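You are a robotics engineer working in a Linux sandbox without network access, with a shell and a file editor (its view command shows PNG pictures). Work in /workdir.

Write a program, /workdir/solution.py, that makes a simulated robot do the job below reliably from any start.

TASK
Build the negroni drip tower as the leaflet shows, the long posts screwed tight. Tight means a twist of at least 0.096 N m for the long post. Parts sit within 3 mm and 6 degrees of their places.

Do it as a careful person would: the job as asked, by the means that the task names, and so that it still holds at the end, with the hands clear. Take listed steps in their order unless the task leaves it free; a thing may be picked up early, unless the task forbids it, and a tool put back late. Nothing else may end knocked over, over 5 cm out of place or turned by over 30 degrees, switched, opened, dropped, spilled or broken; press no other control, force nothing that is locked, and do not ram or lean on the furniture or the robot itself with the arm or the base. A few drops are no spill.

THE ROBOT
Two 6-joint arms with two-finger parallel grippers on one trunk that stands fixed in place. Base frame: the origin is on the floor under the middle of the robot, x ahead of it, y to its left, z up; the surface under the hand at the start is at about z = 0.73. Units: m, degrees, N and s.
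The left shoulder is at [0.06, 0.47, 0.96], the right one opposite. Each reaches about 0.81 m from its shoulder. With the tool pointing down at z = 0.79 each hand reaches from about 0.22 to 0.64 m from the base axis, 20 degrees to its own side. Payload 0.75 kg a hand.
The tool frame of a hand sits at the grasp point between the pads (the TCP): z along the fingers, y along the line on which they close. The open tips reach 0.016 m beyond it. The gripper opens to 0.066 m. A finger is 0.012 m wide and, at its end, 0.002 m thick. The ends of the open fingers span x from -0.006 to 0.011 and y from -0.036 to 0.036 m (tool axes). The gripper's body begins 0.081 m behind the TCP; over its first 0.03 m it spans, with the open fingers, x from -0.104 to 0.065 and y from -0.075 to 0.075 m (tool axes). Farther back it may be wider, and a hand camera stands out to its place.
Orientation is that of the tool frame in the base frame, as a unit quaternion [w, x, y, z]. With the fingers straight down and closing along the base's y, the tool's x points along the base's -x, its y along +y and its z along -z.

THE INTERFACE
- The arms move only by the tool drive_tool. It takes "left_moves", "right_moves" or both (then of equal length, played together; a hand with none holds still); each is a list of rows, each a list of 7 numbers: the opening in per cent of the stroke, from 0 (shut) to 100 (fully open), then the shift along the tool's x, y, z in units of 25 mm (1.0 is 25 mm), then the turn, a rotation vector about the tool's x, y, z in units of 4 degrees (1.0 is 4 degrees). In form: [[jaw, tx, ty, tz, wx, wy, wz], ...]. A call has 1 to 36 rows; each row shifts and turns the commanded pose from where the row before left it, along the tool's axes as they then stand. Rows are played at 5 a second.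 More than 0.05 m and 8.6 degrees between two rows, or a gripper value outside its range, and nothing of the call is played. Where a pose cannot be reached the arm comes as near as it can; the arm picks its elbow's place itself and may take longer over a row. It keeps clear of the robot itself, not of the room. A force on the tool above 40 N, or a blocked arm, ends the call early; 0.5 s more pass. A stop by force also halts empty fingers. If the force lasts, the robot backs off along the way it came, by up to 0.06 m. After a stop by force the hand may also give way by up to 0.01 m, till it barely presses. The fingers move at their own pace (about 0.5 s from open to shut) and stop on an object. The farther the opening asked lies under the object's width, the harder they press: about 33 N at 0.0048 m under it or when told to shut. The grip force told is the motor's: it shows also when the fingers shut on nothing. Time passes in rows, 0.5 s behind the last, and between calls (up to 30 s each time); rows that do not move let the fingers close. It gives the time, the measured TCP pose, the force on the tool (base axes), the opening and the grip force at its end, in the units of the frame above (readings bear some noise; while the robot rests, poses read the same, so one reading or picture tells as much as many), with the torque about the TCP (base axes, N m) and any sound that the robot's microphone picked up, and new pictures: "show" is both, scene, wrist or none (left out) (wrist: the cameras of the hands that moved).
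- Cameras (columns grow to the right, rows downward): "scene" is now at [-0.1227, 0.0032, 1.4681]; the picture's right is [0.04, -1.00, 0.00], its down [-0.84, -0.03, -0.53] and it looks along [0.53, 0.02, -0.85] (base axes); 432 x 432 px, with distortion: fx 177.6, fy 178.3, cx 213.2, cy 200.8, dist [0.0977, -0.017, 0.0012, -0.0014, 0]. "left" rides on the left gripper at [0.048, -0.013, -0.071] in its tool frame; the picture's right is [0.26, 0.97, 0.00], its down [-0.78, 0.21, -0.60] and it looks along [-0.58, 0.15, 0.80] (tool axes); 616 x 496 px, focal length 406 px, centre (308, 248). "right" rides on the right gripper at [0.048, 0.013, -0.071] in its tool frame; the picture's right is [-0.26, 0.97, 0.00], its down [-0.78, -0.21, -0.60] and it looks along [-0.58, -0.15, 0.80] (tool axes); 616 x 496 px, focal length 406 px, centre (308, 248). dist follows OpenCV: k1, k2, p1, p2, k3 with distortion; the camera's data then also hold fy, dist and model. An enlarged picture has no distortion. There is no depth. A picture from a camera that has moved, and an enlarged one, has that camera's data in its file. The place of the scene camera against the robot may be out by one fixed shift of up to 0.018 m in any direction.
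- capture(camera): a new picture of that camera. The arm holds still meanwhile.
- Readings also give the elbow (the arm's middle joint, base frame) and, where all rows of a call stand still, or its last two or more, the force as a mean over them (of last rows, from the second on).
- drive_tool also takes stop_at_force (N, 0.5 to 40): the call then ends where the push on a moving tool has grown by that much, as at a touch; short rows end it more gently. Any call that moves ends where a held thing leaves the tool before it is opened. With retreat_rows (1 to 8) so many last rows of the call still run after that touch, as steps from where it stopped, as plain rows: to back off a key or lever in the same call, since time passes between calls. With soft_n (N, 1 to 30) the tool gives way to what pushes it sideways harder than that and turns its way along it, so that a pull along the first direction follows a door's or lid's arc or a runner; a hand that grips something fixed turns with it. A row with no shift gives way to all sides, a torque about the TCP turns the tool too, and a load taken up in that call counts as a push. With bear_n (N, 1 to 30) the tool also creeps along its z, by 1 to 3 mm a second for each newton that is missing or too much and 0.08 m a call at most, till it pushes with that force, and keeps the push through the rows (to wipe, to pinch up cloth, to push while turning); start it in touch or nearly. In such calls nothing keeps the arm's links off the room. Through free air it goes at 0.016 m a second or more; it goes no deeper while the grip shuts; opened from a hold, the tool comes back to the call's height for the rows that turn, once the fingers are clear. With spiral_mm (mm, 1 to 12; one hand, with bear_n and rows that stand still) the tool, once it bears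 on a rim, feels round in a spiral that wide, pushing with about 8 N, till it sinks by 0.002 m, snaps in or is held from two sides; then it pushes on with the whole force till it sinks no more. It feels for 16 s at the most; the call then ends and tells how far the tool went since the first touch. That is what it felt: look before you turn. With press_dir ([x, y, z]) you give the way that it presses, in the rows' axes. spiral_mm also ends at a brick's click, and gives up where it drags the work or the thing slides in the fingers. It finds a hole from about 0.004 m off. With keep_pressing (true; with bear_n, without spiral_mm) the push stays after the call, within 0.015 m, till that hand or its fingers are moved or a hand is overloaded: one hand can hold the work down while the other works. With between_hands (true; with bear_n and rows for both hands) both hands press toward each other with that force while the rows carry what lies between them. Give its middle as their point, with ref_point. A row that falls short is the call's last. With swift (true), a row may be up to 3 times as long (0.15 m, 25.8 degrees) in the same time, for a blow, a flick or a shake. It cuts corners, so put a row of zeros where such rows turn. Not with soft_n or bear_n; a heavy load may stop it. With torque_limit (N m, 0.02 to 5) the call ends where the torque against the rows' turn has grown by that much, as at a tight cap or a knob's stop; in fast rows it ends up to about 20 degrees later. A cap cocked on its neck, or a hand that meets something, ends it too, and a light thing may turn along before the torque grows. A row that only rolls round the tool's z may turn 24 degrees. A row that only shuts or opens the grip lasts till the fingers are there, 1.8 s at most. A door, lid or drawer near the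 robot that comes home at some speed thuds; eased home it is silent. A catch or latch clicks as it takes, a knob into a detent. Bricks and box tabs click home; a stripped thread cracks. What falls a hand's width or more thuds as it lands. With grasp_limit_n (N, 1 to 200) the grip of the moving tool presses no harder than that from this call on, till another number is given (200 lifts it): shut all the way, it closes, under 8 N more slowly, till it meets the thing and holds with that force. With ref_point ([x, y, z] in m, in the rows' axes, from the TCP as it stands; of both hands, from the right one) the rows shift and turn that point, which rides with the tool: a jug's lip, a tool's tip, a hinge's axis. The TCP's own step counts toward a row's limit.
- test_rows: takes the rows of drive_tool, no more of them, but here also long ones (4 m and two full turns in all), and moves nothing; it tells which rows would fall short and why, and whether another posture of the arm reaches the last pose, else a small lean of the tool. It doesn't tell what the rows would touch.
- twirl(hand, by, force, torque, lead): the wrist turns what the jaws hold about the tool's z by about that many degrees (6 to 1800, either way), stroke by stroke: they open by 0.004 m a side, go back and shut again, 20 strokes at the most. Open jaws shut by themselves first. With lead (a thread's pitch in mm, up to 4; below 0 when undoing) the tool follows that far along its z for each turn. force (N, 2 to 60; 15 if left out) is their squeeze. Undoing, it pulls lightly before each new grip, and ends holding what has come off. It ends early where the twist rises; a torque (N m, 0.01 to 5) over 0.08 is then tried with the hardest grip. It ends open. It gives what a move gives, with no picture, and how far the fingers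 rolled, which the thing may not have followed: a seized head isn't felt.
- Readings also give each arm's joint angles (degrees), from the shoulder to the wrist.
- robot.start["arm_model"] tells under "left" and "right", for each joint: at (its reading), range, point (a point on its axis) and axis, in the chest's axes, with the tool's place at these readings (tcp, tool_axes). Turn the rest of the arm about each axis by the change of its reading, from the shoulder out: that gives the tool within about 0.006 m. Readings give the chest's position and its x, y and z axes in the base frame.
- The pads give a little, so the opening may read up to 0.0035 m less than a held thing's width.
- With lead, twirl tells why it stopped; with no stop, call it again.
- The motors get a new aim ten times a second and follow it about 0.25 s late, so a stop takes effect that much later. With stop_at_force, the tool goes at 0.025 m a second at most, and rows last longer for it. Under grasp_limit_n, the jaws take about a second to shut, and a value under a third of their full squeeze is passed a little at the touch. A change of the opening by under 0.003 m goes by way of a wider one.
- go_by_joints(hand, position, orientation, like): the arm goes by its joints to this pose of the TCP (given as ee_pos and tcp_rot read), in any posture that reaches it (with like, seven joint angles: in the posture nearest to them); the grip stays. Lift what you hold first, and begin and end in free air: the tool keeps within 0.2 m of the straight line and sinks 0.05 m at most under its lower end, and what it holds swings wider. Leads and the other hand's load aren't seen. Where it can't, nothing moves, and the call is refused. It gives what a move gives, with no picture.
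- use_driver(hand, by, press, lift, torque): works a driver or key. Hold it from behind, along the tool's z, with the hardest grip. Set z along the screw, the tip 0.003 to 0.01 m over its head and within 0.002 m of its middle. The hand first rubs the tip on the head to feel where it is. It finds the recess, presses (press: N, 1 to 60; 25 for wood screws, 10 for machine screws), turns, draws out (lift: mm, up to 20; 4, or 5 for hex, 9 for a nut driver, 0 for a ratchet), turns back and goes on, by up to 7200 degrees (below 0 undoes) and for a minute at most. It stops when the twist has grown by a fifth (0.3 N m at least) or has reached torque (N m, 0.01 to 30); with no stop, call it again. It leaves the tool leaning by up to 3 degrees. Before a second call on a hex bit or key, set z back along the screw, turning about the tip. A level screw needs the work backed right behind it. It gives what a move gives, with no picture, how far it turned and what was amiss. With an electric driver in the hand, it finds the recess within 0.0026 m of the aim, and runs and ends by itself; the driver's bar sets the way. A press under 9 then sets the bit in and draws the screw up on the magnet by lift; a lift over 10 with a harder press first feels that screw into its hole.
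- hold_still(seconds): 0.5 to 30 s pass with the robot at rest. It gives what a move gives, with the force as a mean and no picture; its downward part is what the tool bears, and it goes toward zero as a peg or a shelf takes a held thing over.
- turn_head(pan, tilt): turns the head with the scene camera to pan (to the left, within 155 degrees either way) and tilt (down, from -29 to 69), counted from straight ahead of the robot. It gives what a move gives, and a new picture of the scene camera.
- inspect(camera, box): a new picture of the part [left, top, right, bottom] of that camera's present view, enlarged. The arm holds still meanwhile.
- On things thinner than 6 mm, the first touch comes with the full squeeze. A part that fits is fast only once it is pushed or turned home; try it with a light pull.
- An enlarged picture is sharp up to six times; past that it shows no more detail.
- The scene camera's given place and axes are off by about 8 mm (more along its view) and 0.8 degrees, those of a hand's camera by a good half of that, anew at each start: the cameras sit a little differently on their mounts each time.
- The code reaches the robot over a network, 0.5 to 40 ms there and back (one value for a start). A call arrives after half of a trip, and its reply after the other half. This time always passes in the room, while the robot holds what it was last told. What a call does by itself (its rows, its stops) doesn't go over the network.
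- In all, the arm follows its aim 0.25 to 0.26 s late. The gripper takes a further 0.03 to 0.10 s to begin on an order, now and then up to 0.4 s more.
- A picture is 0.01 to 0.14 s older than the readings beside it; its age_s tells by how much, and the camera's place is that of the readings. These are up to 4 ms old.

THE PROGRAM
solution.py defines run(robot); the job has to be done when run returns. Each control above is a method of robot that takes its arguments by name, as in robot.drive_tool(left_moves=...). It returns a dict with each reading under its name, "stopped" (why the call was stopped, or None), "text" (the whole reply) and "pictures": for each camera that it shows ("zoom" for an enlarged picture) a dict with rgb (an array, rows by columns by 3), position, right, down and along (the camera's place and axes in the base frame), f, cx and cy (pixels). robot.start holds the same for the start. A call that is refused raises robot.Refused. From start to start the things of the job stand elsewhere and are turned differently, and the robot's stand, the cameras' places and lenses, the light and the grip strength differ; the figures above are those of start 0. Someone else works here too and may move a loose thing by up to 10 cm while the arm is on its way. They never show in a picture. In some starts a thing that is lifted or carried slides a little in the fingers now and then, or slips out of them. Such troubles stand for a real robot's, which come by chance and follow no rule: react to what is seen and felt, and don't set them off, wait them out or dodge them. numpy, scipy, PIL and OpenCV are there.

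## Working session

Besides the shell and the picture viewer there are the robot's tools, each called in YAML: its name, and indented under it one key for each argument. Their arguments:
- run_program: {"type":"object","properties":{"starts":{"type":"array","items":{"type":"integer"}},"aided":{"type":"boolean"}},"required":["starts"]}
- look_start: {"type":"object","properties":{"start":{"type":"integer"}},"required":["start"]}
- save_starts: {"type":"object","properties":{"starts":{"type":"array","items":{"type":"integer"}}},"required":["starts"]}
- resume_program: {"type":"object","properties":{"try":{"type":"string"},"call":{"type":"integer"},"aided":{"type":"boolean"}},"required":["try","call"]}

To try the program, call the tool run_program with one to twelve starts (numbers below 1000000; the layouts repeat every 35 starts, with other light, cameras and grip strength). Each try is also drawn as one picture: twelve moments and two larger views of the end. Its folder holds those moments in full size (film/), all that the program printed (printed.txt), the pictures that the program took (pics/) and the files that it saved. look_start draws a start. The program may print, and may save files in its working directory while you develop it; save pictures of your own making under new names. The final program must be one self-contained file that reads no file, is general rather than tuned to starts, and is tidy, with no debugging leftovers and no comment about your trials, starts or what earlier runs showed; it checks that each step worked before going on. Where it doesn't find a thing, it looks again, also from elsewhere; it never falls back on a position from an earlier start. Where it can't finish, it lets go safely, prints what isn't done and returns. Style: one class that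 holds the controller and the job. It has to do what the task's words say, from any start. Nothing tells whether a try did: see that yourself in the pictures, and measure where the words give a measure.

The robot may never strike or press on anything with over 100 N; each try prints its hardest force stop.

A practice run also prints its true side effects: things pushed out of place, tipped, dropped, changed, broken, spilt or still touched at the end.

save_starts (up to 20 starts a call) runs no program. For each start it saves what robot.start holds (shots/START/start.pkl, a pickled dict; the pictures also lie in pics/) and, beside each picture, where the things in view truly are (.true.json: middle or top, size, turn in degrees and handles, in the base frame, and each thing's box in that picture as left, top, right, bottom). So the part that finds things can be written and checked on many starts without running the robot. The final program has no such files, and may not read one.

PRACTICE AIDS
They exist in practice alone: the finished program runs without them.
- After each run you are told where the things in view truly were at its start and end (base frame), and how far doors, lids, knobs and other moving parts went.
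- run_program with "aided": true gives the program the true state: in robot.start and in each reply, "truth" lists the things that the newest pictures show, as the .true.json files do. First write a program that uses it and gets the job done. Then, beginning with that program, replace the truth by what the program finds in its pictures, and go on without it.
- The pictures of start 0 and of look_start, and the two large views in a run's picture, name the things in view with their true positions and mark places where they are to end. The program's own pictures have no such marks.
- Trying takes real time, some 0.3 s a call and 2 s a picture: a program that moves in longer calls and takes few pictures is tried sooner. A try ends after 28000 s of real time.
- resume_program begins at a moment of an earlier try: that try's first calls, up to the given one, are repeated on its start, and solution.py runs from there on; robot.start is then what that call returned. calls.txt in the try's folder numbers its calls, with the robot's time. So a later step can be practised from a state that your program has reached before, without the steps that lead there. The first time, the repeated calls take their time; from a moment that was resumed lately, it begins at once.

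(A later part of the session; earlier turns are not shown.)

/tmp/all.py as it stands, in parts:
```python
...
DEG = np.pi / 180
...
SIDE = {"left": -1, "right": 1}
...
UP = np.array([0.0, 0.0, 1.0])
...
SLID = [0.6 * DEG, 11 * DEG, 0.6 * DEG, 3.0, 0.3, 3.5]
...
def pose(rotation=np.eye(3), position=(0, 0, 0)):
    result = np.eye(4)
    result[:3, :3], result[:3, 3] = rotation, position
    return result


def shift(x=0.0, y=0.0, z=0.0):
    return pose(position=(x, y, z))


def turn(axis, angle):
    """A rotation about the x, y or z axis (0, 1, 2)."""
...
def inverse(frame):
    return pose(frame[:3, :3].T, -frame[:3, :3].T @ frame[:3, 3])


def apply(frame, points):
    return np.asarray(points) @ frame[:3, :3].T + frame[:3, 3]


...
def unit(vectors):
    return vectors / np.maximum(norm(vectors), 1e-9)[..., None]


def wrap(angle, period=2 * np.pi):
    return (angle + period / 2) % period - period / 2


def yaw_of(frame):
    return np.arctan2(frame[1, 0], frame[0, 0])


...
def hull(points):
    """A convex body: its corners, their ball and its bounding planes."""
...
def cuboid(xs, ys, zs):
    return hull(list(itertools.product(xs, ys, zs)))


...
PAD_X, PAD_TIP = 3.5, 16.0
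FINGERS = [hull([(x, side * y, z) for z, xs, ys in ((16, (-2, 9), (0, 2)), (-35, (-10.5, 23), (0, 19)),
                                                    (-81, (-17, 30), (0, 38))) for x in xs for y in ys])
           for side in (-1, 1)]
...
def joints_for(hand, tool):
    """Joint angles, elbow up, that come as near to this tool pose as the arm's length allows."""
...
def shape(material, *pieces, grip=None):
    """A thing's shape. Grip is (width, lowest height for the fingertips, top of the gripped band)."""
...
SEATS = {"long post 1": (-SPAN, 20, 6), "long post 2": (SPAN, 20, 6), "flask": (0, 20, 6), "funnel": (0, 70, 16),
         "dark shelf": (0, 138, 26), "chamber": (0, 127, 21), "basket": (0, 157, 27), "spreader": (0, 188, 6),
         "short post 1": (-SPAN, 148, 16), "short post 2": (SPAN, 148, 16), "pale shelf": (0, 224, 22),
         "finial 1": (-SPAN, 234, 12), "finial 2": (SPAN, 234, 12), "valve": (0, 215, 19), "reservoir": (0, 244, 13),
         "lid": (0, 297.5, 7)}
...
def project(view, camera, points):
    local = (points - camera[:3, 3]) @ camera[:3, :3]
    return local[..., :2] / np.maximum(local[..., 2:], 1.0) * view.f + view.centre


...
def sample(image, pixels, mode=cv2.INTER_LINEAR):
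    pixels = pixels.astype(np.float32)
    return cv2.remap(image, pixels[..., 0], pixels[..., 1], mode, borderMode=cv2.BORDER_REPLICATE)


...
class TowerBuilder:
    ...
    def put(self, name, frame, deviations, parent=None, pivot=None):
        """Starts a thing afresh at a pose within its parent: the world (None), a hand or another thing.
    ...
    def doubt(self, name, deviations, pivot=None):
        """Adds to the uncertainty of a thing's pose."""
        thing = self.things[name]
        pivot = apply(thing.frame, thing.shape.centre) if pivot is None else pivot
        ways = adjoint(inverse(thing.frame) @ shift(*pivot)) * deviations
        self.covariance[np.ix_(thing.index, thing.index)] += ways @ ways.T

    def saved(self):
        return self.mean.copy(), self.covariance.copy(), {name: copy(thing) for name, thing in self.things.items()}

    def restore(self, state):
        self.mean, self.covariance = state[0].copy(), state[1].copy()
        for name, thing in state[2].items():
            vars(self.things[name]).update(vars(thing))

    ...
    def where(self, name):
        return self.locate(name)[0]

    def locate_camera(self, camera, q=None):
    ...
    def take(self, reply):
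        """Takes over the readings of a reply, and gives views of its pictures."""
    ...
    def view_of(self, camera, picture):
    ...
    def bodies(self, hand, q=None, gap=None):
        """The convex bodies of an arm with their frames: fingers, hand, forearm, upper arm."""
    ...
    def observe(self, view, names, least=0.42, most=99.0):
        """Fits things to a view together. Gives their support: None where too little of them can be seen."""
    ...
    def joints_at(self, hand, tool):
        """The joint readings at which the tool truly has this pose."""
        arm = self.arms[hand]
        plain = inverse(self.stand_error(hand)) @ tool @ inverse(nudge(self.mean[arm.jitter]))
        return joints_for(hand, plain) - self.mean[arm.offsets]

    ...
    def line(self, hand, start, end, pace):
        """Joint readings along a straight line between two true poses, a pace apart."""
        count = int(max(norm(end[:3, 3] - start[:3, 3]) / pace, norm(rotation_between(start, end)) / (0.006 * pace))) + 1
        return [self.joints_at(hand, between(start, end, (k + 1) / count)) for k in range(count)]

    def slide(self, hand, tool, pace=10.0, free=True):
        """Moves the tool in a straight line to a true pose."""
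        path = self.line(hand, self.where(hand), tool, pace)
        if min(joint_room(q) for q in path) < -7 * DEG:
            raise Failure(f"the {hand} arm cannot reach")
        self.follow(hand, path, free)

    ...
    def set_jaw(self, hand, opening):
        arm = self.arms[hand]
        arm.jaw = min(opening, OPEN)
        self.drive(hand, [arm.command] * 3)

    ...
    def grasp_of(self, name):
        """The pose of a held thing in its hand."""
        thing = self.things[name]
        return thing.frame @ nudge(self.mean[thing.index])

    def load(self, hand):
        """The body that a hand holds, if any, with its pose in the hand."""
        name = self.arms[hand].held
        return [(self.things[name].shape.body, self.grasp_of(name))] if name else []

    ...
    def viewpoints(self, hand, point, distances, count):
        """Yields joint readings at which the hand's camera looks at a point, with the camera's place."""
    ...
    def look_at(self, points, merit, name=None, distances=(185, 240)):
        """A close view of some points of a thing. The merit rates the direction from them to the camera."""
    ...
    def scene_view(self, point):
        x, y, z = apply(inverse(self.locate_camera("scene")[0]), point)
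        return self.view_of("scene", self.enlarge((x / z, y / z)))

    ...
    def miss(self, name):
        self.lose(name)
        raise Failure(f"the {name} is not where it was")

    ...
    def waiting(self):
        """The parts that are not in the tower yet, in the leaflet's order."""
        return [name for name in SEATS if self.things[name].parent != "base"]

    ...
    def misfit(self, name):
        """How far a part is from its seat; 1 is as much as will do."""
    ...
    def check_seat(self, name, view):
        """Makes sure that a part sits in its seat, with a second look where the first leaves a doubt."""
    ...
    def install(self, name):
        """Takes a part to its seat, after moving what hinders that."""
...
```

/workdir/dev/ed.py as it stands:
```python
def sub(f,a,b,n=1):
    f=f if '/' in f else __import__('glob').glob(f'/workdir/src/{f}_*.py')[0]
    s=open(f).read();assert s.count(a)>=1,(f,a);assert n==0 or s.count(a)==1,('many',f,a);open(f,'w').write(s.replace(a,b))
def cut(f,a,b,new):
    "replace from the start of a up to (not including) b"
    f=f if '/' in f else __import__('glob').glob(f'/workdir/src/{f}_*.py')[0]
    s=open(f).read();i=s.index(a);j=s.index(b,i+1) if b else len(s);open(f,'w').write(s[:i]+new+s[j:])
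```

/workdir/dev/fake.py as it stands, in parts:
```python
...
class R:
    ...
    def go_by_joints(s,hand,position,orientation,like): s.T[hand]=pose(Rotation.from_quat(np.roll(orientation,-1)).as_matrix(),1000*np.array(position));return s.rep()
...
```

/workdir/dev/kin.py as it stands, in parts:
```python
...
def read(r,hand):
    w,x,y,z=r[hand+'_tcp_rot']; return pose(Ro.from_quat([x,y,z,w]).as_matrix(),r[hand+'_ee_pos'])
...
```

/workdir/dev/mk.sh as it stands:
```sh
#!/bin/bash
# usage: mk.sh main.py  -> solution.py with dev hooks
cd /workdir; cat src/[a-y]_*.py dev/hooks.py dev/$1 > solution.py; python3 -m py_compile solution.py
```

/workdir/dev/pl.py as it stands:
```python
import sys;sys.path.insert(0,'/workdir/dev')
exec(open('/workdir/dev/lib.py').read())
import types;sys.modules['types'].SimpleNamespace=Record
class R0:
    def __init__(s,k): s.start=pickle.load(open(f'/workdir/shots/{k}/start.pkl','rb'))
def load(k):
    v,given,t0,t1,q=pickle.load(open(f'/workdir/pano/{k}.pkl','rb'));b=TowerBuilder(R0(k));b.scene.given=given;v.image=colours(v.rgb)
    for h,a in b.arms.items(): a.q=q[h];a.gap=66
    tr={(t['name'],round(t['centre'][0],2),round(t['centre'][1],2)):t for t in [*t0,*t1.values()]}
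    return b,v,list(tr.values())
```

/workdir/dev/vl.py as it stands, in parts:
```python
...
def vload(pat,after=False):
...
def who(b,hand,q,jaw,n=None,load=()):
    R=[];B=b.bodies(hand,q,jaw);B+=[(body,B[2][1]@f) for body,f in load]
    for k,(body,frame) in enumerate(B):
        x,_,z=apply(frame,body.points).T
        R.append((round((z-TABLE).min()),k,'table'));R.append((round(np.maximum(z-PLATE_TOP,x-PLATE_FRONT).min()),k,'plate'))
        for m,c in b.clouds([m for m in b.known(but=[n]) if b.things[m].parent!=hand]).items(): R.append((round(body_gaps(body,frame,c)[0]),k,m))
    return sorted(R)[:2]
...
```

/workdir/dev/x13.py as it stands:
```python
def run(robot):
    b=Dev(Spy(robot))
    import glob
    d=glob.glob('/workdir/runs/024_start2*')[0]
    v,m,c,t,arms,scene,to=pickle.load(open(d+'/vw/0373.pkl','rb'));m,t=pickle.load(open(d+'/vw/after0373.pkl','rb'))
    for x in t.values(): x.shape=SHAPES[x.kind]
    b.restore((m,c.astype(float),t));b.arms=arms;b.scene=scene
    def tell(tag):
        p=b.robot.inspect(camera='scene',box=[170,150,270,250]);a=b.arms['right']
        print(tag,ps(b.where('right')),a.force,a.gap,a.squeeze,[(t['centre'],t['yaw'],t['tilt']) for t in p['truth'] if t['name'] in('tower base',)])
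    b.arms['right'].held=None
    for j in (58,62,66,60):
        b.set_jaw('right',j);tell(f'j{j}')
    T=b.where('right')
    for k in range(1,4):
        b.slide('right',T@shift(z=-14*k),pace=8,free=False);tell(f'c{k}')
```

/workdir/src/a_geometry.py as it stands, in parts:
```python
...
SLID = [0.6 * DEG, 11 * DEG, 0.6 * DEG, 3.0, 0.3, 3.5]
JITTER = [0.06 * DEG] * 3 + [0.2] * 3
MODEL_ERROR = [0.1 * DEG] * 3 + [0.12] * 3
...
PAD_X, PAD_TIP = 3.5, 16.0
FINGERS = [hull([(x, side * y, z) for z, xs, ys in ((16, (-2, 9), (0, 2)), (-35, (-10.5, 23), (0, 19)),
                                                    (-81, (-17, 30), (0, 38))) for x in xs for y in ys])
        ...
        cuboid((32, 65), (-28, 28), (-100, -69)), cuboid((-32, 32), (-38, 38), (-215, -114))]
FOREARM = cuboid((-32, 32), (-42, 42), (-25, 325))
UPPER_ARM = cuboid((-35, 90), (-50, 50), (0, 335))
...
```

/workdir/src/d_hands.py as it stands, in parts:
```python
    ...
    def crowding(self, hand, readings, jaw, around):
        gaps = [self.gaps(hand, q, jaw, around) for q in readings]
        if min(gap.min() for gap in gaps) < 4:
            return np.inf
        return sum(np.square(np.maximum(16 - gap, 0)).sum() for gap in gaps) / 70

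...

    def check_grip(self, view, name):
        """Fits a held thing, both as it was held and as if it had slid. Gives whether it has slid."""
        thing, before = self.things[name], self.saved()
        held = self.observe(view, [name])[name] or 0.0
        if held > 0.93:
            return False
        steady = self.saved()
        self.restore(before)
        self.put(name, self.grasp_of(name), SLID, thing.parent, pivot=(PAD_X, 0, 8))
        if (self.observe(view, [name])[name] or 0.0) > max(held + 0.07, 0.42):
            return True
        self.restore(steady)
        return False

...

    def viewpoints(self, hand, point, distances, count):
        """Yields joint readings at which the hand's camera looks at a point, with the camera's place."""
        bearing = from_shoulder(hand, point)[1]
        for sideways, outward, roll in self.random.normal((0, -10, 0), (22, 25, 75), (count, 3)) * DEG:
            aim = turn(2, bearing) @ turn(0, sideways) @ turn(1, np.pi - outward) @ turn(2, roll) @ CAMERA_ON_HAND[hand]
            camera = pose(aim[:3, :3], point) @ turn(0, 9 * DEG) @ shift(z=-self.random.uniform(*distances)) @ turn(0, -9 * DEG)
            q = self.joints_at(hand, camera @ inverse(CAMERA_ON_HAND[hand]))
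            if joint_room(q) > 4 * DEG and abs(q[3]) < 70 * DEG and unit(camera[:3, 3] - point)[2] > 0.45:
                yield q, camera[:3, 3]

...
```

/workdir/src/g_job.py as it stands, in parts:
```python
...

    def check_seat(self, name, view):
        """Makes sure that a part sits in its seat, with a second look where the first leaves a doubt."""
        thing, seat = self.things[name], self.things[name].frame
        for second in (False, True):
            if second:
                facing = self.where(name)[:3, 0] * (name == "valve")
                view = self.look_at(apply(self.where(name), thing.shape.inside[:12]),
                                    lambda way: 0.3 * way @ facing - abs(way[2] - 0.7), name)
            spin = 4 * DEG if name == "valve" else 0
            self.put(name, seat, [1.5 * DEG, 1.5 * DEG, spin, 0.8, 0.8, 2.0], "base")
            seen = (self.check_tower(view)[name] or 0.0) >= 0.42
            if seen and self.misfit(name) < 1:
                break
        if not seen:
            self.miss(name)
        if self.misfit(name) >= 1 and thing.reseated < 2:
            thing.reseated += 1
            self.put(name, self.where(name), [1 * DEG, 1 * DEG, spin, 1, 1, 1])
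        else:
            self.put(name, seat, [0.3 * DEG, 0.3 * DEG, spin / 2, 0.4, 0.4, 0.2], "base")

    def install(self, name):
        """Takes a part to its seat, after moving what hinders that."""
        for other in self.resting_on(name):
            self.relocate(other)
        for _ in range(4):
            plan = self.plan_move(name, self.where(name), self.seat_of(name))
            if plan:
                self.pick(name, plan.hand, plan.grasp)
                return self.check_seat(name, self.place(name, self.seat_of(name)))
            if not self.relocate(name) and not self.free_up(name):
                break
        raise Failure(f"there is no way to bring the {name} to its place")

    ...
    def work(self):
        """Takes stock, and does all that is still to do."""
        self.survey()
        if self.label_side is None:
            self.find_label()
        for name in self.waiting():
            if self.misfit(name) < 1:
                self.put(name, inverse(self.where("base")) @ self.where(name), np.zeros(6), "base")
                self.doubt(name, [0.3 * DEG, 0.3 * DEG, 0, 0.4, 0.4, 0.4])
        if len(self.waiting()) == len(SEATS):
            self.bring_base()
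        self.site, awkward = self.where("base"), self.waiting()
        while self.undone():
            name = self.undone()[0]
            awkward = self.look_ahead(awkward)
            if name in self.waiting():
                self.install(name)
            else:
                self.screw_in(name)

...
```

resume_program:
  try: "024_start2"
  call: 373
  aided: true

```text
start 2: the program ran to its end; ended at 805 s after 14 calls; force stops 0; side effects: none; picture: runs/028_start2/film.png
truly, at the start (base frame, m): tower base middle [0.46, -0.105, 0.743], turned -82.0 degrees; short post middle [0.561, 0.181, 0.801], turned -80.0 degrees; finial middle [0.337, -0.203, 0.743], turned -166.0 degrees; short post middle [0.571, 0.122, 0.801], turned -80.0 degrees; finial middle [0.63, 0.042, 0.743], turned -73.0 degrees; dark shelf middle [0.349, 0.181, 0.749], turned -97.0 degrees; pale shelf middle [0.449, 0.169, 0.749], turned -97.0 degrees; flask middle [0.602, -0.173, 0.763], turned -132.0 degrees; copper funnel middle [0.337, -0.248, 0.746], turned -176.0 degrees; infusion chamber middle [0.438, -0.278, 0.758], turned -9.0 degrees; peel basket middle [0.332, 0.019, 0.748], turned 139.0 degrees; drip spreader middle [0.444, -0.388, 0.737], turned 156.0 degrees; drip valve middle [0.536, -0.58, 0.751], turned 5.0 degrees; reservoir middle [0.442, -0.368, 0.775], turned 46.0 degrees; reservoir lid middle [0.334, -0.342, 0.743], turned 120.0 degrees; long post middle [0.541, 0.299, 0.815], turned 100.0 degrees
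truly, at the end (base frame, m): tower base middle [0.335, -0.02, 0.743], turned -83.0 degrees; short post middle [0.561, 0.181, 0.801], turned -80.0 degrees; finial middle [0.337, -0.203, 0.743], turned -166.0 degrees; short post middle [0.571, 0.122, 0.801], turned -80.0 degrees; finial middle [0.63, 0.042, 0.743], turned -73.0 degrees; dark shelf middle [0.349, 0.181, 0.749], turned -97.0 degrees; pale shelf middle [0.449, 0.169, 0.749], turned -97.0 degrees; flask middle [0.335, -0.02, 0.783], turned -158.0 degrees; copper funnel middle [0.337, -0.248, 0.746], turned -176.0 degrees; infusion chamber middle [0.438, -0.278, 0.758], turned -9.0 degrees; reservoir middle [0.442, -0.368, 0.775], turned 46.0 degrees; reservoir lid middle [0.334, -0.342, 0.743], turned 120.0 degrees; long post middle [0.344, -0.086, 0.819], turned 52.0 degrees; long post middle [0.327, 0.045, 0.819], turned 70.0 degrees; shelf rest middle [0.399, 0.175, 0.737], turned -97.0 degrees; post block middle [0.556, 0.211, 0.747], turned -80.0 degrees
j58 [348.5 -9.2 784.0 y-171 t145.8] [-2.2 -5.7  3.5] 58.4 0.0 [([0.338, -0.018, 0.743], -82.0, 0)]
j62 [348.4 -9.4 784.0 y-171 t145.9] [-1.3 -4.   0.6] 61.199999999999996 0.0 [([0.338, -0.018, 0.743], -82.0, 0)]
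j66 [348.3 -9.6 783.8 y-171 t145.9] [-1.5 -4.   2.4] 62.300000000000004 0.1 [([0.338, -0.018, 0.743], -82.0, 0)]
j60 [348.3 -9.6 783.8 y-171 t146.0] [-0.8 -2.7  1.3] 62.300000000000004 0.1 [([0.338, -0.018, 0.743], -82.0, 0)]
c1 [339.1 -9.8 794.2 y-171 t145.9] [ 1.7  5.7 -4.8] 60.3 0.1 [([0.335, -0.02, 0.743], -83.0, 0)]
c2 [333.7 -9.0 806.8 y-171 t145.6] [ 4.9  8.2 -6.4] 60.3 0.3 [([0.335, -0.02, 0.743], -83.0, 0)]
c3 [326.1 -10.7 819.0 y-171 t145.8] [ 4.1  9.  -6.1] 60.3 0.1 [([0.335, -0.02, 0.743], -83.0, 0)]
```

```bash
cd /workdir && cat > /tmp/q.py <<'E'
exec(open('/workdir/dev/vl.py').read())
import glob
def hulls(b,v,im,hand,z=1):
    cam=b.locate_camera(v.camera)[0]
    for k,(body,fr) in enumerate(b.bodies(hand)[:6]):
        u=project(v,cam,apply(fr,body.points))*z
        cv2.polylines(im,[cv2.convexHull(u.astype(np.int32))],True,(255,255,0) if k<2 else (0,255,255),1)
b,v=vload('024_start3/vw/*pano*',True)
for f in sorted(glob.glob('/workdir/runs/024_start2*/vw/*pano*'))[-1:]:
    b,v=vload(f[len('/workdir/runs/'):],True)
im=(255*(v.rgb/255.)**.5).astype(np.uint8);raw=im.copy()
for h in SIDE: hulls(b,v,im,h)
W=im.shape[1];o=np.hstack([cv2.resize(x[:330,W-330:],None,fx=2.6,fy=2.6,interpolation=cv2.INTER_CUBIC) for x in(raw,im)])
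cv2.imwrite('/tmp/b.png',o[...,::-1])
E
OMP_NUM_THREADS=1 python3 /tmp/q.py
```

```text
(no output)
```

View /tmp/b.png

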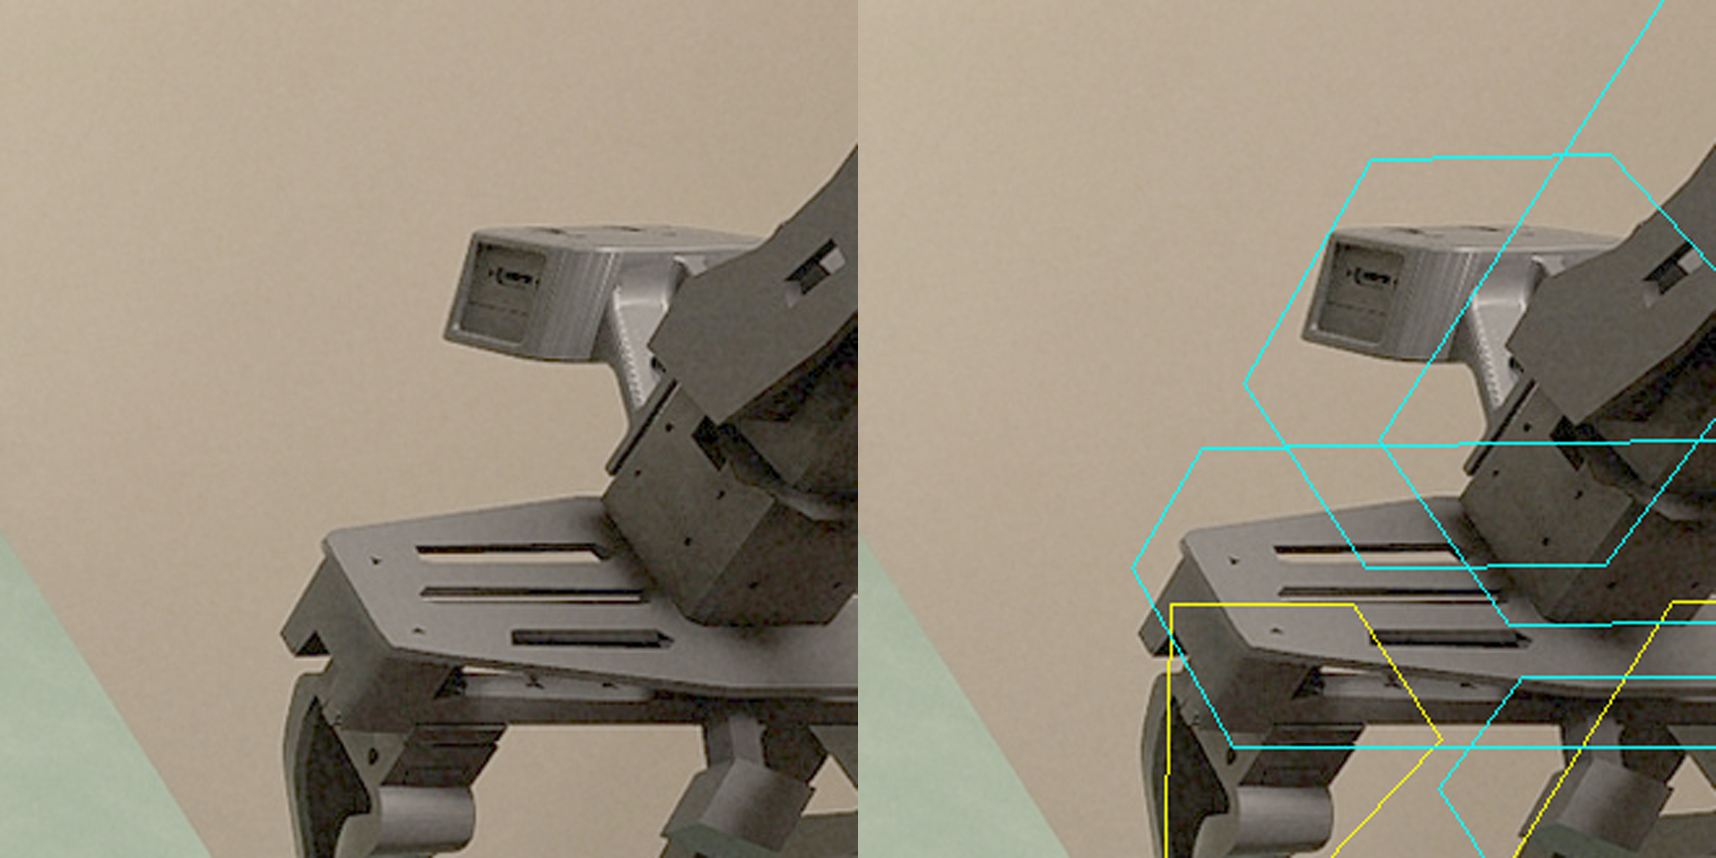

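```bash
cd /workdir && cat > /tmp/e.py <<'E'
s=open('/workdir/dev/x13.py').read()
s=s[:s.index("    def tell")]+'''    a=b.arms['right'];a.held=None;b.set_jaw('right',58);b.slide('right',b.where('right')@shift(z=-80),pace=8,free=False)
    b.slide('right',shift(z=120)@b.where('right'));b.set_jaw('right',66)
    P=np.array([400,-60,1060.]);eye=b.locate_camera('scene')[0][:3,3];d=unit(P-eye);z=unit(np.cross(UP,d))
    b.scene.lens=robot.capture(camera='scene')['pictures']['scene'];b.view_of('scene',b.scene.lens)
    out=[]
    for roll in (0,90,180,-90):
        T=pose(np.c_[d,np.cross(z,d),z],P)@turn(2,roll*DEG)
        try: b.take(robot.go_by_joints(hand='right',position=list(P/1000),orientation=list(np.roll(Rotation.from_matrix(T[:3,:3]).as_quat(),1)),like=list(np.insert(joints_for('right',T)/DEG,2,0))))
        except Exception as e: print(roll,e);continue
        v=b.scene_view(apply(b.where('right'),(0,0,-50)));out.append((roll,v.rgb,v.f,v.centre,inverse(b.where('right'))@b.locate_camera('scene')[0],a.gap));print(roll,a.q/DEG)
    pickle.dump(out,open('hand.pkl','wb'))
'''
open('/workdir/dev/x13.py','w').write(s)
E
python3 /tmp/e.py; dev/mk.sh x13.py
```

```text
(no output)
```

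resume_program:
  try: "024_start2"
  call: 373
  aided: true

```text
start 2: the program ran to its end; ended at 814 s after 13 calls; force stops 0; side effects: none; picture: runs/029_start2/film.png
truly, at the start (base frame, m): tower base middle [0.46, -0.105, 0.743], turned -82.0 degrees; short post middle [0.561, 0.181, 0.801], turned -80.0 degrees; finial middle [0.337, -0.203, 0.743], turned -166.0 degrees; short post middle [0.571, 0.122, 0.801], turned -80.0 degrees; finial middle [0.63, 0.042, 0.743], turned -73.0 degrees; dark shelf middle [0.349, 0.181, 0.749], turned -97.0 degrees; pale shelf middle [0.449, 0.169, 0.749], turned -97.0 degrees; flask middle [0.602, -0.173, 0.763], turned -132.0 degrees; copper funnel middle [0.337, -0.248, 0.746], turned -176.0 degrees; infusion chamber middle [0.438, -0.278, 0.758], turned -9.0 degrees; peel basket middle [0.332, 0.019, 0.748], turned 139.0 degrees; drip spreader middle [0.444, -0.388, 0.737], turned 156.0 degrees; drip valve middle [0.536, -0.58, 0.751], turned 5.0 degrees; reservoir middle [0.442, -0.368, 0.775], turned 46.0 degrees; reservoir lid middle [0.334, -0.342, 0.743], turned 120.0 degrees; long post middle [0.541, 0.299, 0.815], turned 100.0 degrees
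truly, at the end (base frame, m): tower base middle [0.338, -0.018, 0.743], turned -82.0 degrees; short post middle [0.561, 0.181, 0.801], turned -80.0 degrees; finial middle [0.337, -0.203, 0.743], turned -166.0 degrees; short post middle [0.571, 0.122, 0.801], turned -80.0 degrees; finial middle [0.63, 0.042, 0.743], turned -73.0 degrees; dark shelf middle [0.349, 0.181, 0.749], turned -97.0 degrees; pale shelf middle [0.449, 0.169, 0.749], turned -97.0 degrees; flask middle [0.338, -0.017, 0.783], turned -156.0 degrees; copper funnel middle [0.337, -0.248, 0.746], turned -176.0 degrees; infusion chamber middle [0.438, -0.278, 0.758], turned -9.0 degrees; peel basket middle [0.454, -0.609, 0.748], turned 33.0 degrees; drip spreader middle [0.444, -0.388, 0.737], turned 156.0 degrees; drip valve middle [0.536, -0.58, 0.751], turned 5.0 degrees; reservoir middle [0.442, -0.368, 0.775], turned 46.0 degrees; reservoir lid middle [0.334, -0.342, 0.743], turned 120.0 degrees; long post middle [0.347, -0.083, 0.819], turned 53.0 degrees
0 [ 34.07  17.01 110.6  116.73  58.41 174.73]
90 [ 33.79  16.81 110.73 116.1   58.06 -93.  ]
180 [ 33.75  16.75 110.71 115.95  58.03  -3.54]
-90 [ 33.72  16.71 110.68 115.95  58.17  86.57]
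```

```bash
cd /workdir && cat > /tmp/q.py <<'E'
exec(open('/workdir/dev/vl.py').read())
ims=[];s=4.
for roll,rgb,f,centre,C,gap in pickle.load(open('/workdir/runs/029_start2/hand.pkl','rb')):
    v=Record(f=f,centre=centre);U,Z=np.meshgrid(np.arange(-110,110,1/s),np.arange(-95,25,1/s))
    along_x=abs(C[0,3])>abs(C[1,3])
    fn=(lambda u,z:np.stack([0*u+5,u,z],-1)) if along_x else (lambda u,z:np.stack([u,0*u+np.sign(C[1,3])*50,z],-1))
    im=sample((255*(rgb/255.)**.5).astype(np.uint8),project(v,C,fn(U,Z)));o=im.copy()
    for k in range(-110,110,10):
        x=int((k+110)*s);y=int((k+95)*s);cv2.line(o,(x,0),(x,999),(255,255,0));cv2.line(o,(0,y),(999,y),(255,255,0))
        cv2.putText(im,str(k),(x-10,im.shape[0]-4),0,.35,(0,0,255));cv2.putText(im,str(k),(0,y+4),0,.35,(0,0,255))
    im=cv2.addWeighted(im,.85,o,.15,0);cv2.putText(im,f"{'y' if along_x else 'x'}-z eye {C[:3,3].round()}",(30,14),0,.5,(255,0,0))
    for body,side in zip(FINGERS,(-1,1)):
        if along_x or side==np.sign(C[1,3]):
            P=body.points+(0,side*gap/2,0);e=C[:3,3];ax=0 if along_x else 1;t=((5 if along_x else side*50)-e[ax])/(P[:,ax]-e[ax]);Q=e+t[:,None]*(P-e)
            cv2.polylines(im,[cv2.convexHull(((Q[:,[1-ax,2]]+(110,95))*s).astype(np.int32))],True,(255,0,0),1)
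    ims.append(im)
cv2.imwrite('/tmp/b.png',np.vstack([np.hstack(ims[:2]),np.hstack(ims[2:])])[...,::-1])
E
OMP_NUM_THREADS=1 python3 /tmp/q.py
```

```text
(no output)
```

View /tmp/b.png

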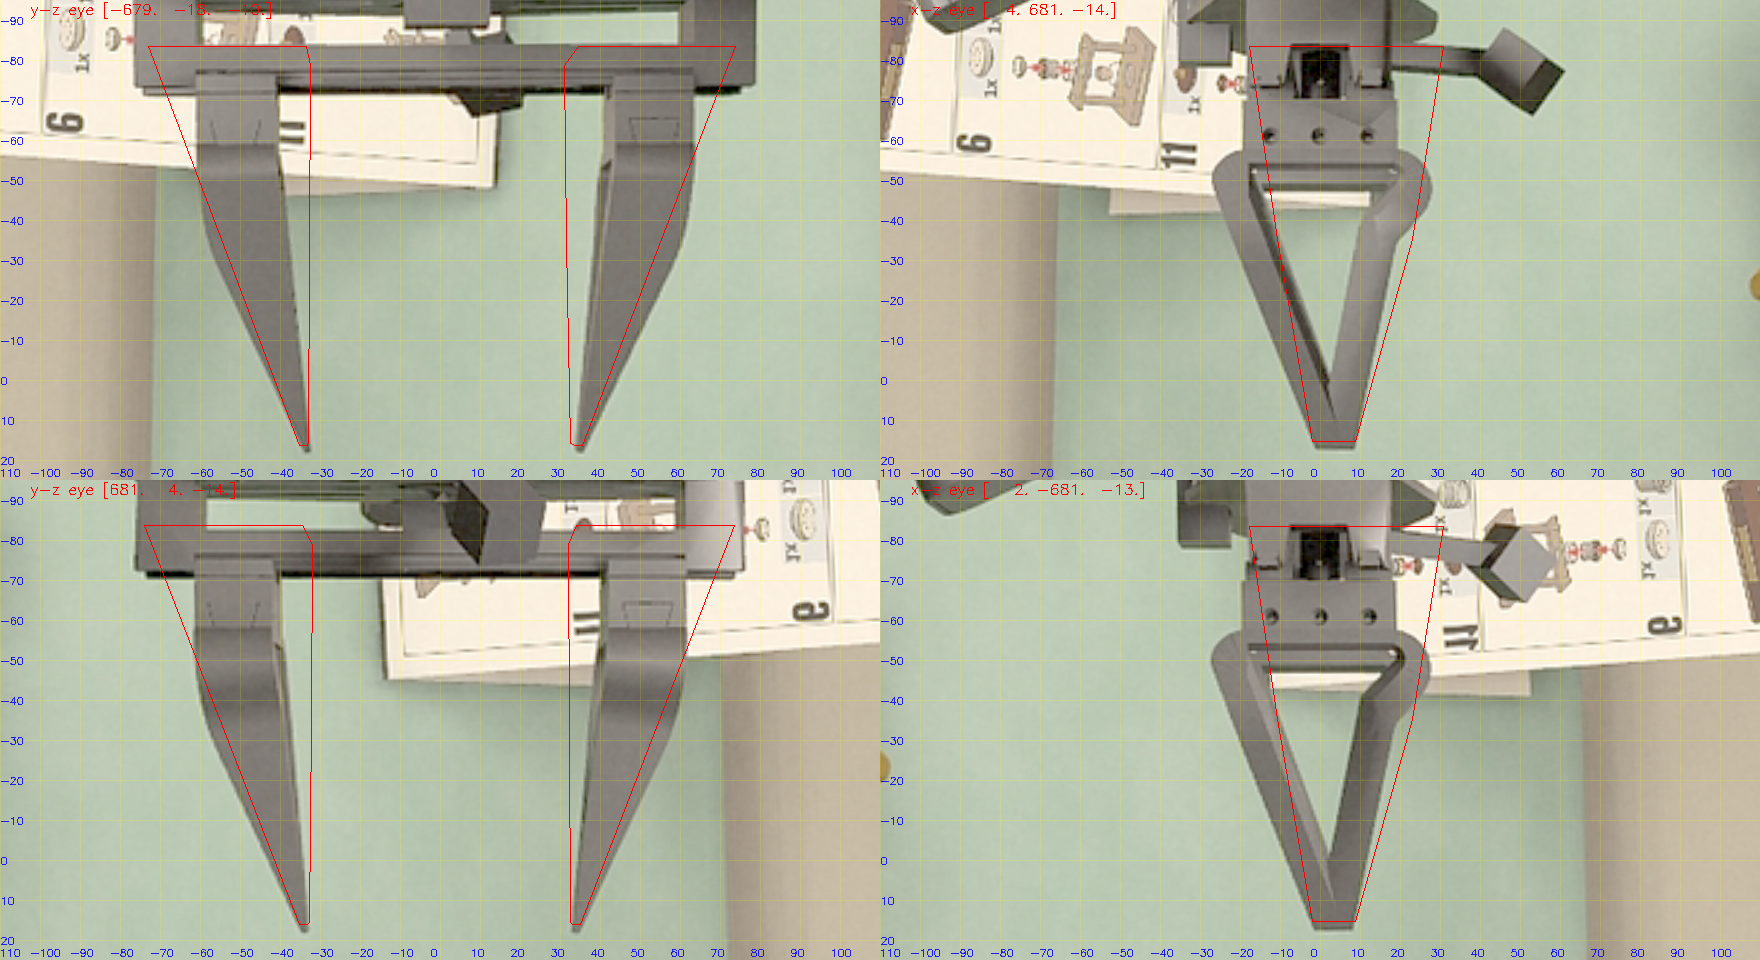

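```bash
cd /workdir && cp -r src /tmp/src_v4 && cat > /tmp/e.py <<'E'
exec(open('/workdir/dev/ed.py').read())
cut('a','FINGERS = [','FOREARM =','''FINGERS = [hull([(x, side * y, z) for z, xs, ys in ((16, (-2, 9), (0, 2)), (-35, (-22, 23), (3, 24.5)),
                                                    (-50, (-27, 28), (5, 28)), (-72, (-19, 20), (7, 29)))
                 for x in xs for y in ys]) for side in (-1, 1)]
HAND = [hull([(x, y, z) for z, xs in ((-71, (-19, 20)), (-81, (-30, 30)), (-114, (-30, 30))) for x in xs for y in (-76, 76)]),
        cuboid((-104, -30), (-25, 25), (-140, -79)), cuboid((30, 63), (-28, 28), (-100, -66)),
        cuboid((-32, 32), (-38, 38), (-215, -114))]
''')
sub('a','JITTER = [','''CREPT, PUSHED = [0, 0, 0.3 * DEG, 0.5, 0.5, 0], [0, 0, 3 * DEG, 7, 7, 0]
JITTER = [''')
cut('d','    def check_grip(','    def viewpoints(','''    def refit(self, view, names, loosen, good, gain):
        """Fits things as they were and, unless that fit is good, again with their pose loosened.

        Keeps the second fit only where it is better by the gain. Gives the support, and whether they have moved.
        """
        def mean_of(support):
            return np.mean([value for value in support.values() if value is not None] or [good])

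        before, steady = self.saved(), self.observe(view, names)
        if mean_of(steady) >= good:
            return steady, False
        after = self.saved()
        self.restore(before)
        loosen()
        moved = self.observe(view, names)
        if any(moved.values()) and mean_of(moved) > max(mean_of(steady) + gain, 0.42):
            return moved, True
        self.restore(after)
        return steady, False

    def check_grip(self, view, name):
        """Fits a held thing. Gives whether it has slid in the fingers."""
        def loosen():
            self.put(name, self.grasp_of(name), SLID, self.things[name].parent, pivot=(PAD_X, 0, 8))

        return self.refit(view, [name], loosen, good=0.93, gain=0.07)[1]

    def tower(self):
        return [name for name, thing in self.things.items() if "base" in (name, thing.parent)]

    def check_tower(self, view):
        """Fits the tower, which may have crept a little or been pushed. Gives the support of its parts."""
        self.doubt("base", CREPT)
        support = self.refit(view, self.tower(), lambda: self.doubt("base", PUSHED), good=0.7, gain=0.12)[0]
        if max((value for value in support.values() if value is not None), default=1.0) < 0.35:
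            self.miss("base")
        return support

''')
cut('g','    def check_seat(','    def install(','''    def check_seat(self, name, view=None):
        """Makes sure that a part sits in its seat, with a new look where the given view leaves a doubt."""
        thing, (x, z, _) = self.things[name], SEATS[name]
        yaw = yaw_of(inverse(self.where("base")) @ self.where(name))
        seat = shift(x, 0, z) @ turn(2, yaw if thing.shape.round else yaw - wrap(yaw, np.pi))
        spin = 4 * DEG if name == "valve" else 0
        for _ in range(2):
            self.put(name, seat, [1.5 * DEG, 1.5 * DEG, spin, 0.8, 0.8, 2.0], "base")
            if view is None:
                facing = self.where(name)[:3, 0] * (name == "valve")
                view = self.look_at(apply(self.where(name), thing.shape.inside[:12]),
                                    lambda way: 0.3 * way @ facing - abs(way[2] - 0.7), name)
            seen, view = (self.check_tower(view)[name] or 0.0) >= 0.42, None
            if seen and self.misfit(name) < 1:
                break
        if not seen:
            self.miss(name)
        if self.misfit(name) >= 1 and thing.reseated < 2:
            thing.reseated += 1
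            self.put(name, self.where(name), [1 * DEG, 1 * DEG, spin, 1, 1, 1])
        else:
            self.put(name, seat, [0.3 * DEG, 0.3 * DEG, spin / 2, 0.4, 0.4, 0.2], "base")

''')
cut('g','        for name in self.waiting():\n            if self.misfit','        if len(self.waiting())','''        for name in self.waiting()[:1]:
            if self.misfit(name) < 2.5:
                self.check_seat(name)
''')
sub('d','''        return sum(np.square(np.maximum(16 - gap, 0)).sum() for gap in gaps) / 70''','''        return sum((np.maximum(16 - gap, 0) ** 2 / 70 + np.maximum(7 - gap, 0) ** 2 / 2).sum() for gap in gaps)''')
E
python3 /tmp/e.py; python3 dev/lint.py; cat dev/p2.py; cat > /tmp/q.py <<'E'
exec(open('/workdir/dev/vl.py').read())
b,v=vload('024_start2/vw/0373*',True)
T=b.where('right');q=b.joints_at('right',T);print(who(b,'right',q,62.3,'flask'))
E
OMP_NUM_THREADS=1 python3 /tmp/q.py
```

```text
undefined set()
no attr set() unused methods {'scene_view'}
unused top set() lines 2086 long 2
exec(open('/workdir/dev/pl.py').read())
def ps(T): return f"[{T[0,3]:.0f} {T[1,3]:.0f} y{yaw_of(T)/DEG:.0f} t{tilt_of(T)/DEG:.0f}]"
for k in map(int,sys.argv[1:]):
    b,v,tr=load(k);st,to=pickle.load(open(f'/workdir/pano/f{k}.pkl','rb'))
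    for n,t in st[2].items(): t.shape=SHAPES[t.kind]
    b.restore(st);b.table_rays=np.c_[(to-v.centre)/v.f,np.ones(len(to))] if to.shape[1]==2 else to;b.label_side=-1;t=time.time()
    for a in b.arms.values(): a.q=PARKED
    try: b.choose_site()
    except Failure as e: print(k,e);continue
    way=b.in_the_way(b.site,b.clouds(b.known(but=['base'])));t1=time.time()-t
    c={n:b.cost_later(n,b.where(n)) for n in b.waiting() if not b.things[n].lost}
    print(k,'%.0fs %.0fs'%(t1,time.time()-t),ps(b.where('base')),'->',ps(b.site),'screw',[(round(b.screwing_hand(b.site,x)[0],1),b.screwing_hand(b.site,x)[1][0]) for x in(-SPAN,SPAN)],'way',way,{n:round(float(x)) if x<99 else 'X' for n,x in c.items() if x>8},flush=True)
    for n in [n for n in c if c[n]>15 or n in way]:
        t=time.time();cost,goal=b.plan_relocation(n);print(k,'   ',n,ps(b.where(n)),'%.0f'%c[n],'->','%.0f'%cost,goal and ps(goal.frames[0]),'%.0fs'%(time.time()-t),flush=True)
[(-2, 1, 'long post 2'), (-1, 0, 'long post 1')]
```

```bash
cd /workdir && export OMP_NUM_THREADS=1; (timeout 570 python3 dev/p2.py 0 1 2 3 4 5 6 7 8 9 > /tmp/o1 2>&1 &  timeout 570 python3 dev/p2.py 10 11 12 13 14 15 16 17 18 19 > /tmp/o2 2>&1; wait); cat /tmp/o1 /tmp/o2 | cut -c1-260
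```

```text
0 5s 13s [469 85 y95 t0] -> [302 52 y95 t0] screw [(np.float64(0.0), 'r'), (np.float64(0.0), 'l')] way ['funnel', 'finial 2'] {'flask': 27, 'funnel': 'X', 'spreader': 12, 'finial 1': 11, 'finial 2': 'X', 'valve': 8}
0     flask [360 -176 y0 t0] 27 -> 24 [432 524 y0 t0] 11s
0     funnel [333 73 y-0 t0] inf -> 0 [480 560 y0 t0] 1s
0     finial 2 [340 137 y-0 t0] inf -> 9 [492 488 y0 t0] 3s
1 4s 13s [458 64 y91 t0] -> [288 24 y91 t0] screw [(np.float64(0.0), 'r'), (np.float64(0.0), 'l')] way ['basket', 'finial 2'] {'flask': 23, 'basket': 22, 'finial 2': 'X', 'valve': 8}
1     flask [370 -115 y0 t0] 23 -> 21 [444 512 y0 t0] 10s
1     basket [317 -28 y-0 t0] 22 -> 1 [480 560 y0 t0] 1s
1     finial 2 [299 56 y-0 t0] inf -> 9 [480 560 y0 t0] 3s
2 3s 9s [469 -97 y99 t0] -> [344 -18 y99 t0] screw [(np.float64(0.0), 'r'), (np.float64(0.0), 'l')] way ['basket'] {'flask': 18, 'basket': 'X', 'finial 1': 12}
2     flask [612 -164 y0 t0] 18 -> 20 [576 -640 y0 t0] 7s
2     basket [341 26 y-0 t0] inf -> 2 [468 -604 y0 t0] 1s
3 3s 9s [504 57 y31 t0] -> [344 24 y31 t0] screw [(np.float64(0.0), 'l'), (np.float64(0.0), 'l')] way ['finial 2'] {'flask': 13, 'finial 2': 'X'}
3     finial 2 [336 52 y-0 t0] inf -> 10 [480 560 y0 t0] 3s
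4 3s 9s [421 -100 y90 t0] -> [288 -46 y90 t0] screw [(np.float64(0.0), 'r'), (np.float64(0.0), 'l')] way ['chamber'] {'flask': 17, 'chamber': 'X'}
4     flask [409 -395 y0 t0] 17 -> 15 [420 -568 y0 t0] 6s
4     chamber [281 -42 y0 t0] inf -> 1 [480 380 y0 t0] 1s
5 18s 26s [475 49 y91 t0] -> [302 10 y91 t0] screw [(np.float64(0.0), 'r'), (np.float64(0.0), 'l')] way ['flask', 'finial 1', 'finial 2'] {'flask': 'X', 'finial 1': 10, 'finial 2': 'X'}
5     flask [340 -42 y0 t0] inf -> inf None 27s
5     finial 1 [334 134 y0 t0] 10 -> 11 [492 500 y0 t0] 4s
5     finial 2 [303 79 y-0 t0] inf -> 9 [480 560 y0 t0] 3s
6 12s 24s [540 118 y91 t0] -> [358 24 y91 t0] screw [(np.float64(0.0), 'r'), (np.float64(0.0), 'l')] way ['finial 1', 'finial 2', 'lid'] {'flask': 16, 'finial 1': 'X', 'finial 2': 'X', 'reservoir': 14, 'lid': 'X'}
6     flask [648 115 y0 t0] 16 -> 19 [468 596 y0 t0] 17s
6     finial 1 [384 98 y-0 t0] inf -> 11 [480 572 y0 t0] 4s
6     finial 2 [341 91 y-0 t0] inf -> 9 [480 572 y0 t0] 3s
6     lid [375 5 y-0 t0] inf -> 3 [468 596 y0 t0] 0s
7 3s 9s [539 115 y178 t0] -> [330 38 y178 t0] screw [(np.float64(0.0), 'l'), (np.float64(0.0), 'l')] way ['funnel', 'valve', 'lid'] {'flask': 15, 'funnel': 'X', 'valve': 10, 'lid': 'X'}
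7     funnel [367 75 y-0 t0] inf -> 0 [480 560 y0 t0] 1s
7     valve [297 101 y26 t0] 10 -> 1 [485 560 y180 t0] 2s
7     lid [446 -15 y-0 t0] inf -> 3 [480 560 y0 t0] 0s
8 7s 12s [368 76 y117 t0] -> [344 24 y117 t0] screw [(np.float64(0.0), 'r'), (np.float64(0.0), 'l')] way [] {'flask': 34, 'basket': 8, 'reservoir': 17}
8     flask [423 -102 y0 t0] 34 -> 18 [456 -424 y0 t0] 6s
8     reservoir [288 -251 y38 t89] 17 -> 16 [456 -449 y-90 t55] 3s
9 4s 10s [374 10 y98 t0] -> [344 24 y98 t0] screw [(np.float64(0.0), 'r'), (np.float64(0.0), 'l')] way [] {'flask': 17, 'finial 1': 19, 'finial 2': 'X', 'valve': 'X', 'reservoir': 10}
9     flask [368 -165 y0 t0] 17 -> 17 [444 -544 y0 t0] 6s
9     finial 1 [259 -62 y-0 t0] 19 -> 10 [492 -472 y0 t0] 3s
9     finial 2 [319 -414 y-0 t0] inf -> inf None 24s
9     valve [355 -407 y4 t65] inf -> 19 [516 -561 y90 t0] 6s
10 3s 10s [477 -25 y93 t0] -> [372 24 y93 t0] screw [(np.float64(0.0), 'r'), (np.float64(0.0), 'l')] way ['finial 1'] {'flask': 14, 'finial 1': 'X', 'finial 2': 16, 'valve': 9}
10     finial 1 [373 -42 y0 t0] inf -> 10 [492 -484 y0 t0] 4s
10     finial 2 [280 -39 y0 t0] 16 -> 10 [492 476 y0 t0] 4s
11 4s 11s [534 66 y56 t0] -> [358 38 y56 t0] screw [(np.float64(0.0), 'r'), (np.float64(0.0), 'l')] way ['flask', 'funnel', 'spreader'] {'flask': 31, 'funnel': 'X', 'spreader': 'X', 'finial 2': 9}
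11     flask [325 93 y0 t0] 31 -> 19 [444 512 y0 t0] 8s
11     funnel [322 16 y-0 t0] inf -> 1 [480 560 y0 t0] 1s
11     spreader [354 -1 y-0 t0] inf -> 4 [480 560 y0 t0] 1s
12 3s 12s [524 -74 y5 t0] -> [344 24 y5 t0] screw [(np.float64(0.0), 'l'), (np.float64(0.3), 'l')] way ['funnel', 'finial 1', 'finial 2'] {'flask': 14, 'finial 1': 'X', 'finial 2': 'X'}
12     funnel [318 -53 y0 t0] 8 -> 1 [492 476 y0 t0] 1s
12     finial 1 [356 69 y0 t0] inf -> 9 [492 476 y0 t0] 3s
12     finial 2 [306 -0 y0 t0] inf -> 11 [492 476 y0 t0] 4s
13 7s 12s [511 80 y7 t0] -> [344 80 y7 t0] screw [(np.float64(0.0), 'l'), (np.float64(0.0), 'l')] way [] {'flask': 14, 'finial 2': 10}
14 4s 11s [352 121 y1 t0] -> [344 80 y1 t0] screw [(np.float64(0.0), 'l'), (np.float64(0.0), 'l')] way ['finial 1', 'lid'] {'flask': 14, 'finial 1': 'X', 'finial 2': 9, 'reservoir': 9}
14     finial 1 [398 28 y-0 t0] inf -> 10 [504 500 y0 t0] 5s
14     lid [292 -7 y-0 t0] 5 -> 1 [480 560 y0 t0] 1s
15 15s 23s [383 37 y87 t0] -> [302 38 y87 t0] screw [(np.float64(0.0), 'r'), (np.float64(0.0), 'l')] way ['finial 2'] {'flask': 'X', 'dark shelf': 15, 'finial 2': 'X'}
15     flask [612 -6 y0 t0] inf -> 37 [432 488 y0 t0] 45s
15     finial 2 [280 93 y-0 t0] inf -> 9 [492 488 y0 t0] 4s
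16 13s 20s [506 26 y156 t0] -> [358 66 y156 t0] screw [(np.float64(0.3), 'l'), (np.float64(0.0), 'l')] way ['finial 2'] {'flask': 15, 'finial 2': 'X'}
16     flask [390 -123 y0 t0] 15 -> 15 [396 -124 y0 t0] 6s
16     finial 2 [363 35 y-0 t0] inf -> 10 [492 476 y0 t0] 3s
17 8s 13s [505 62 y90 t0] -> [330 38 y90 t0] screw [(np.float64(0.0), 'r'), (np.float64(0.0), 'l')] way ['flask'] {'flask': 'X', 'basket': 8, 'valve': 9}
17     flask [299 110 y0 t0] inf -> 17 [432 596 y0 t0] 6s
18 2s 8s [622 94 y-0 t0] -> [344 38 y-0 t0] screw [(np.float64(0.0), 'l'), (np.float64(0.1), 'l')] way ['spreader', 'finial 2'] {'flask': 14, 'spreader': 'X', 'finial 2': 'X'}
18     spreader [432 19 y-0 t0] inf -> 4 [480 560 y0 t0] 1s
18     finial 2 [301 -5 y-0 t0] inf -> 10 [480 560 y0 t0] 5s
19 4s 11s [521 -6 y149 t0] -> [358 66 y149 t0] screw [(np.float64(0.4), 'l'), (np.float64(0.0), 'l')] way ['flask', 'finial 1', 'finial 2'] {'flask': 22, 'finial 1': 'X', 'finial 2': 'X', 'reservoir': 'X'}
19     flask [342 114 y0 t0] 22 -> 13 [456 416 y0 t0] 4s
19     finial 1 [357 31 y0 t0] inf -> 11 [492 476 y0 t0] 4s
19     finial 2 [314 16 y-0 t0] inf -> 10 [492 476 y0 t0] 3s
19     reservoir [616 -376 y-159 t87] inf -> 19 [480 -545 y-90 t55] 5s
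```

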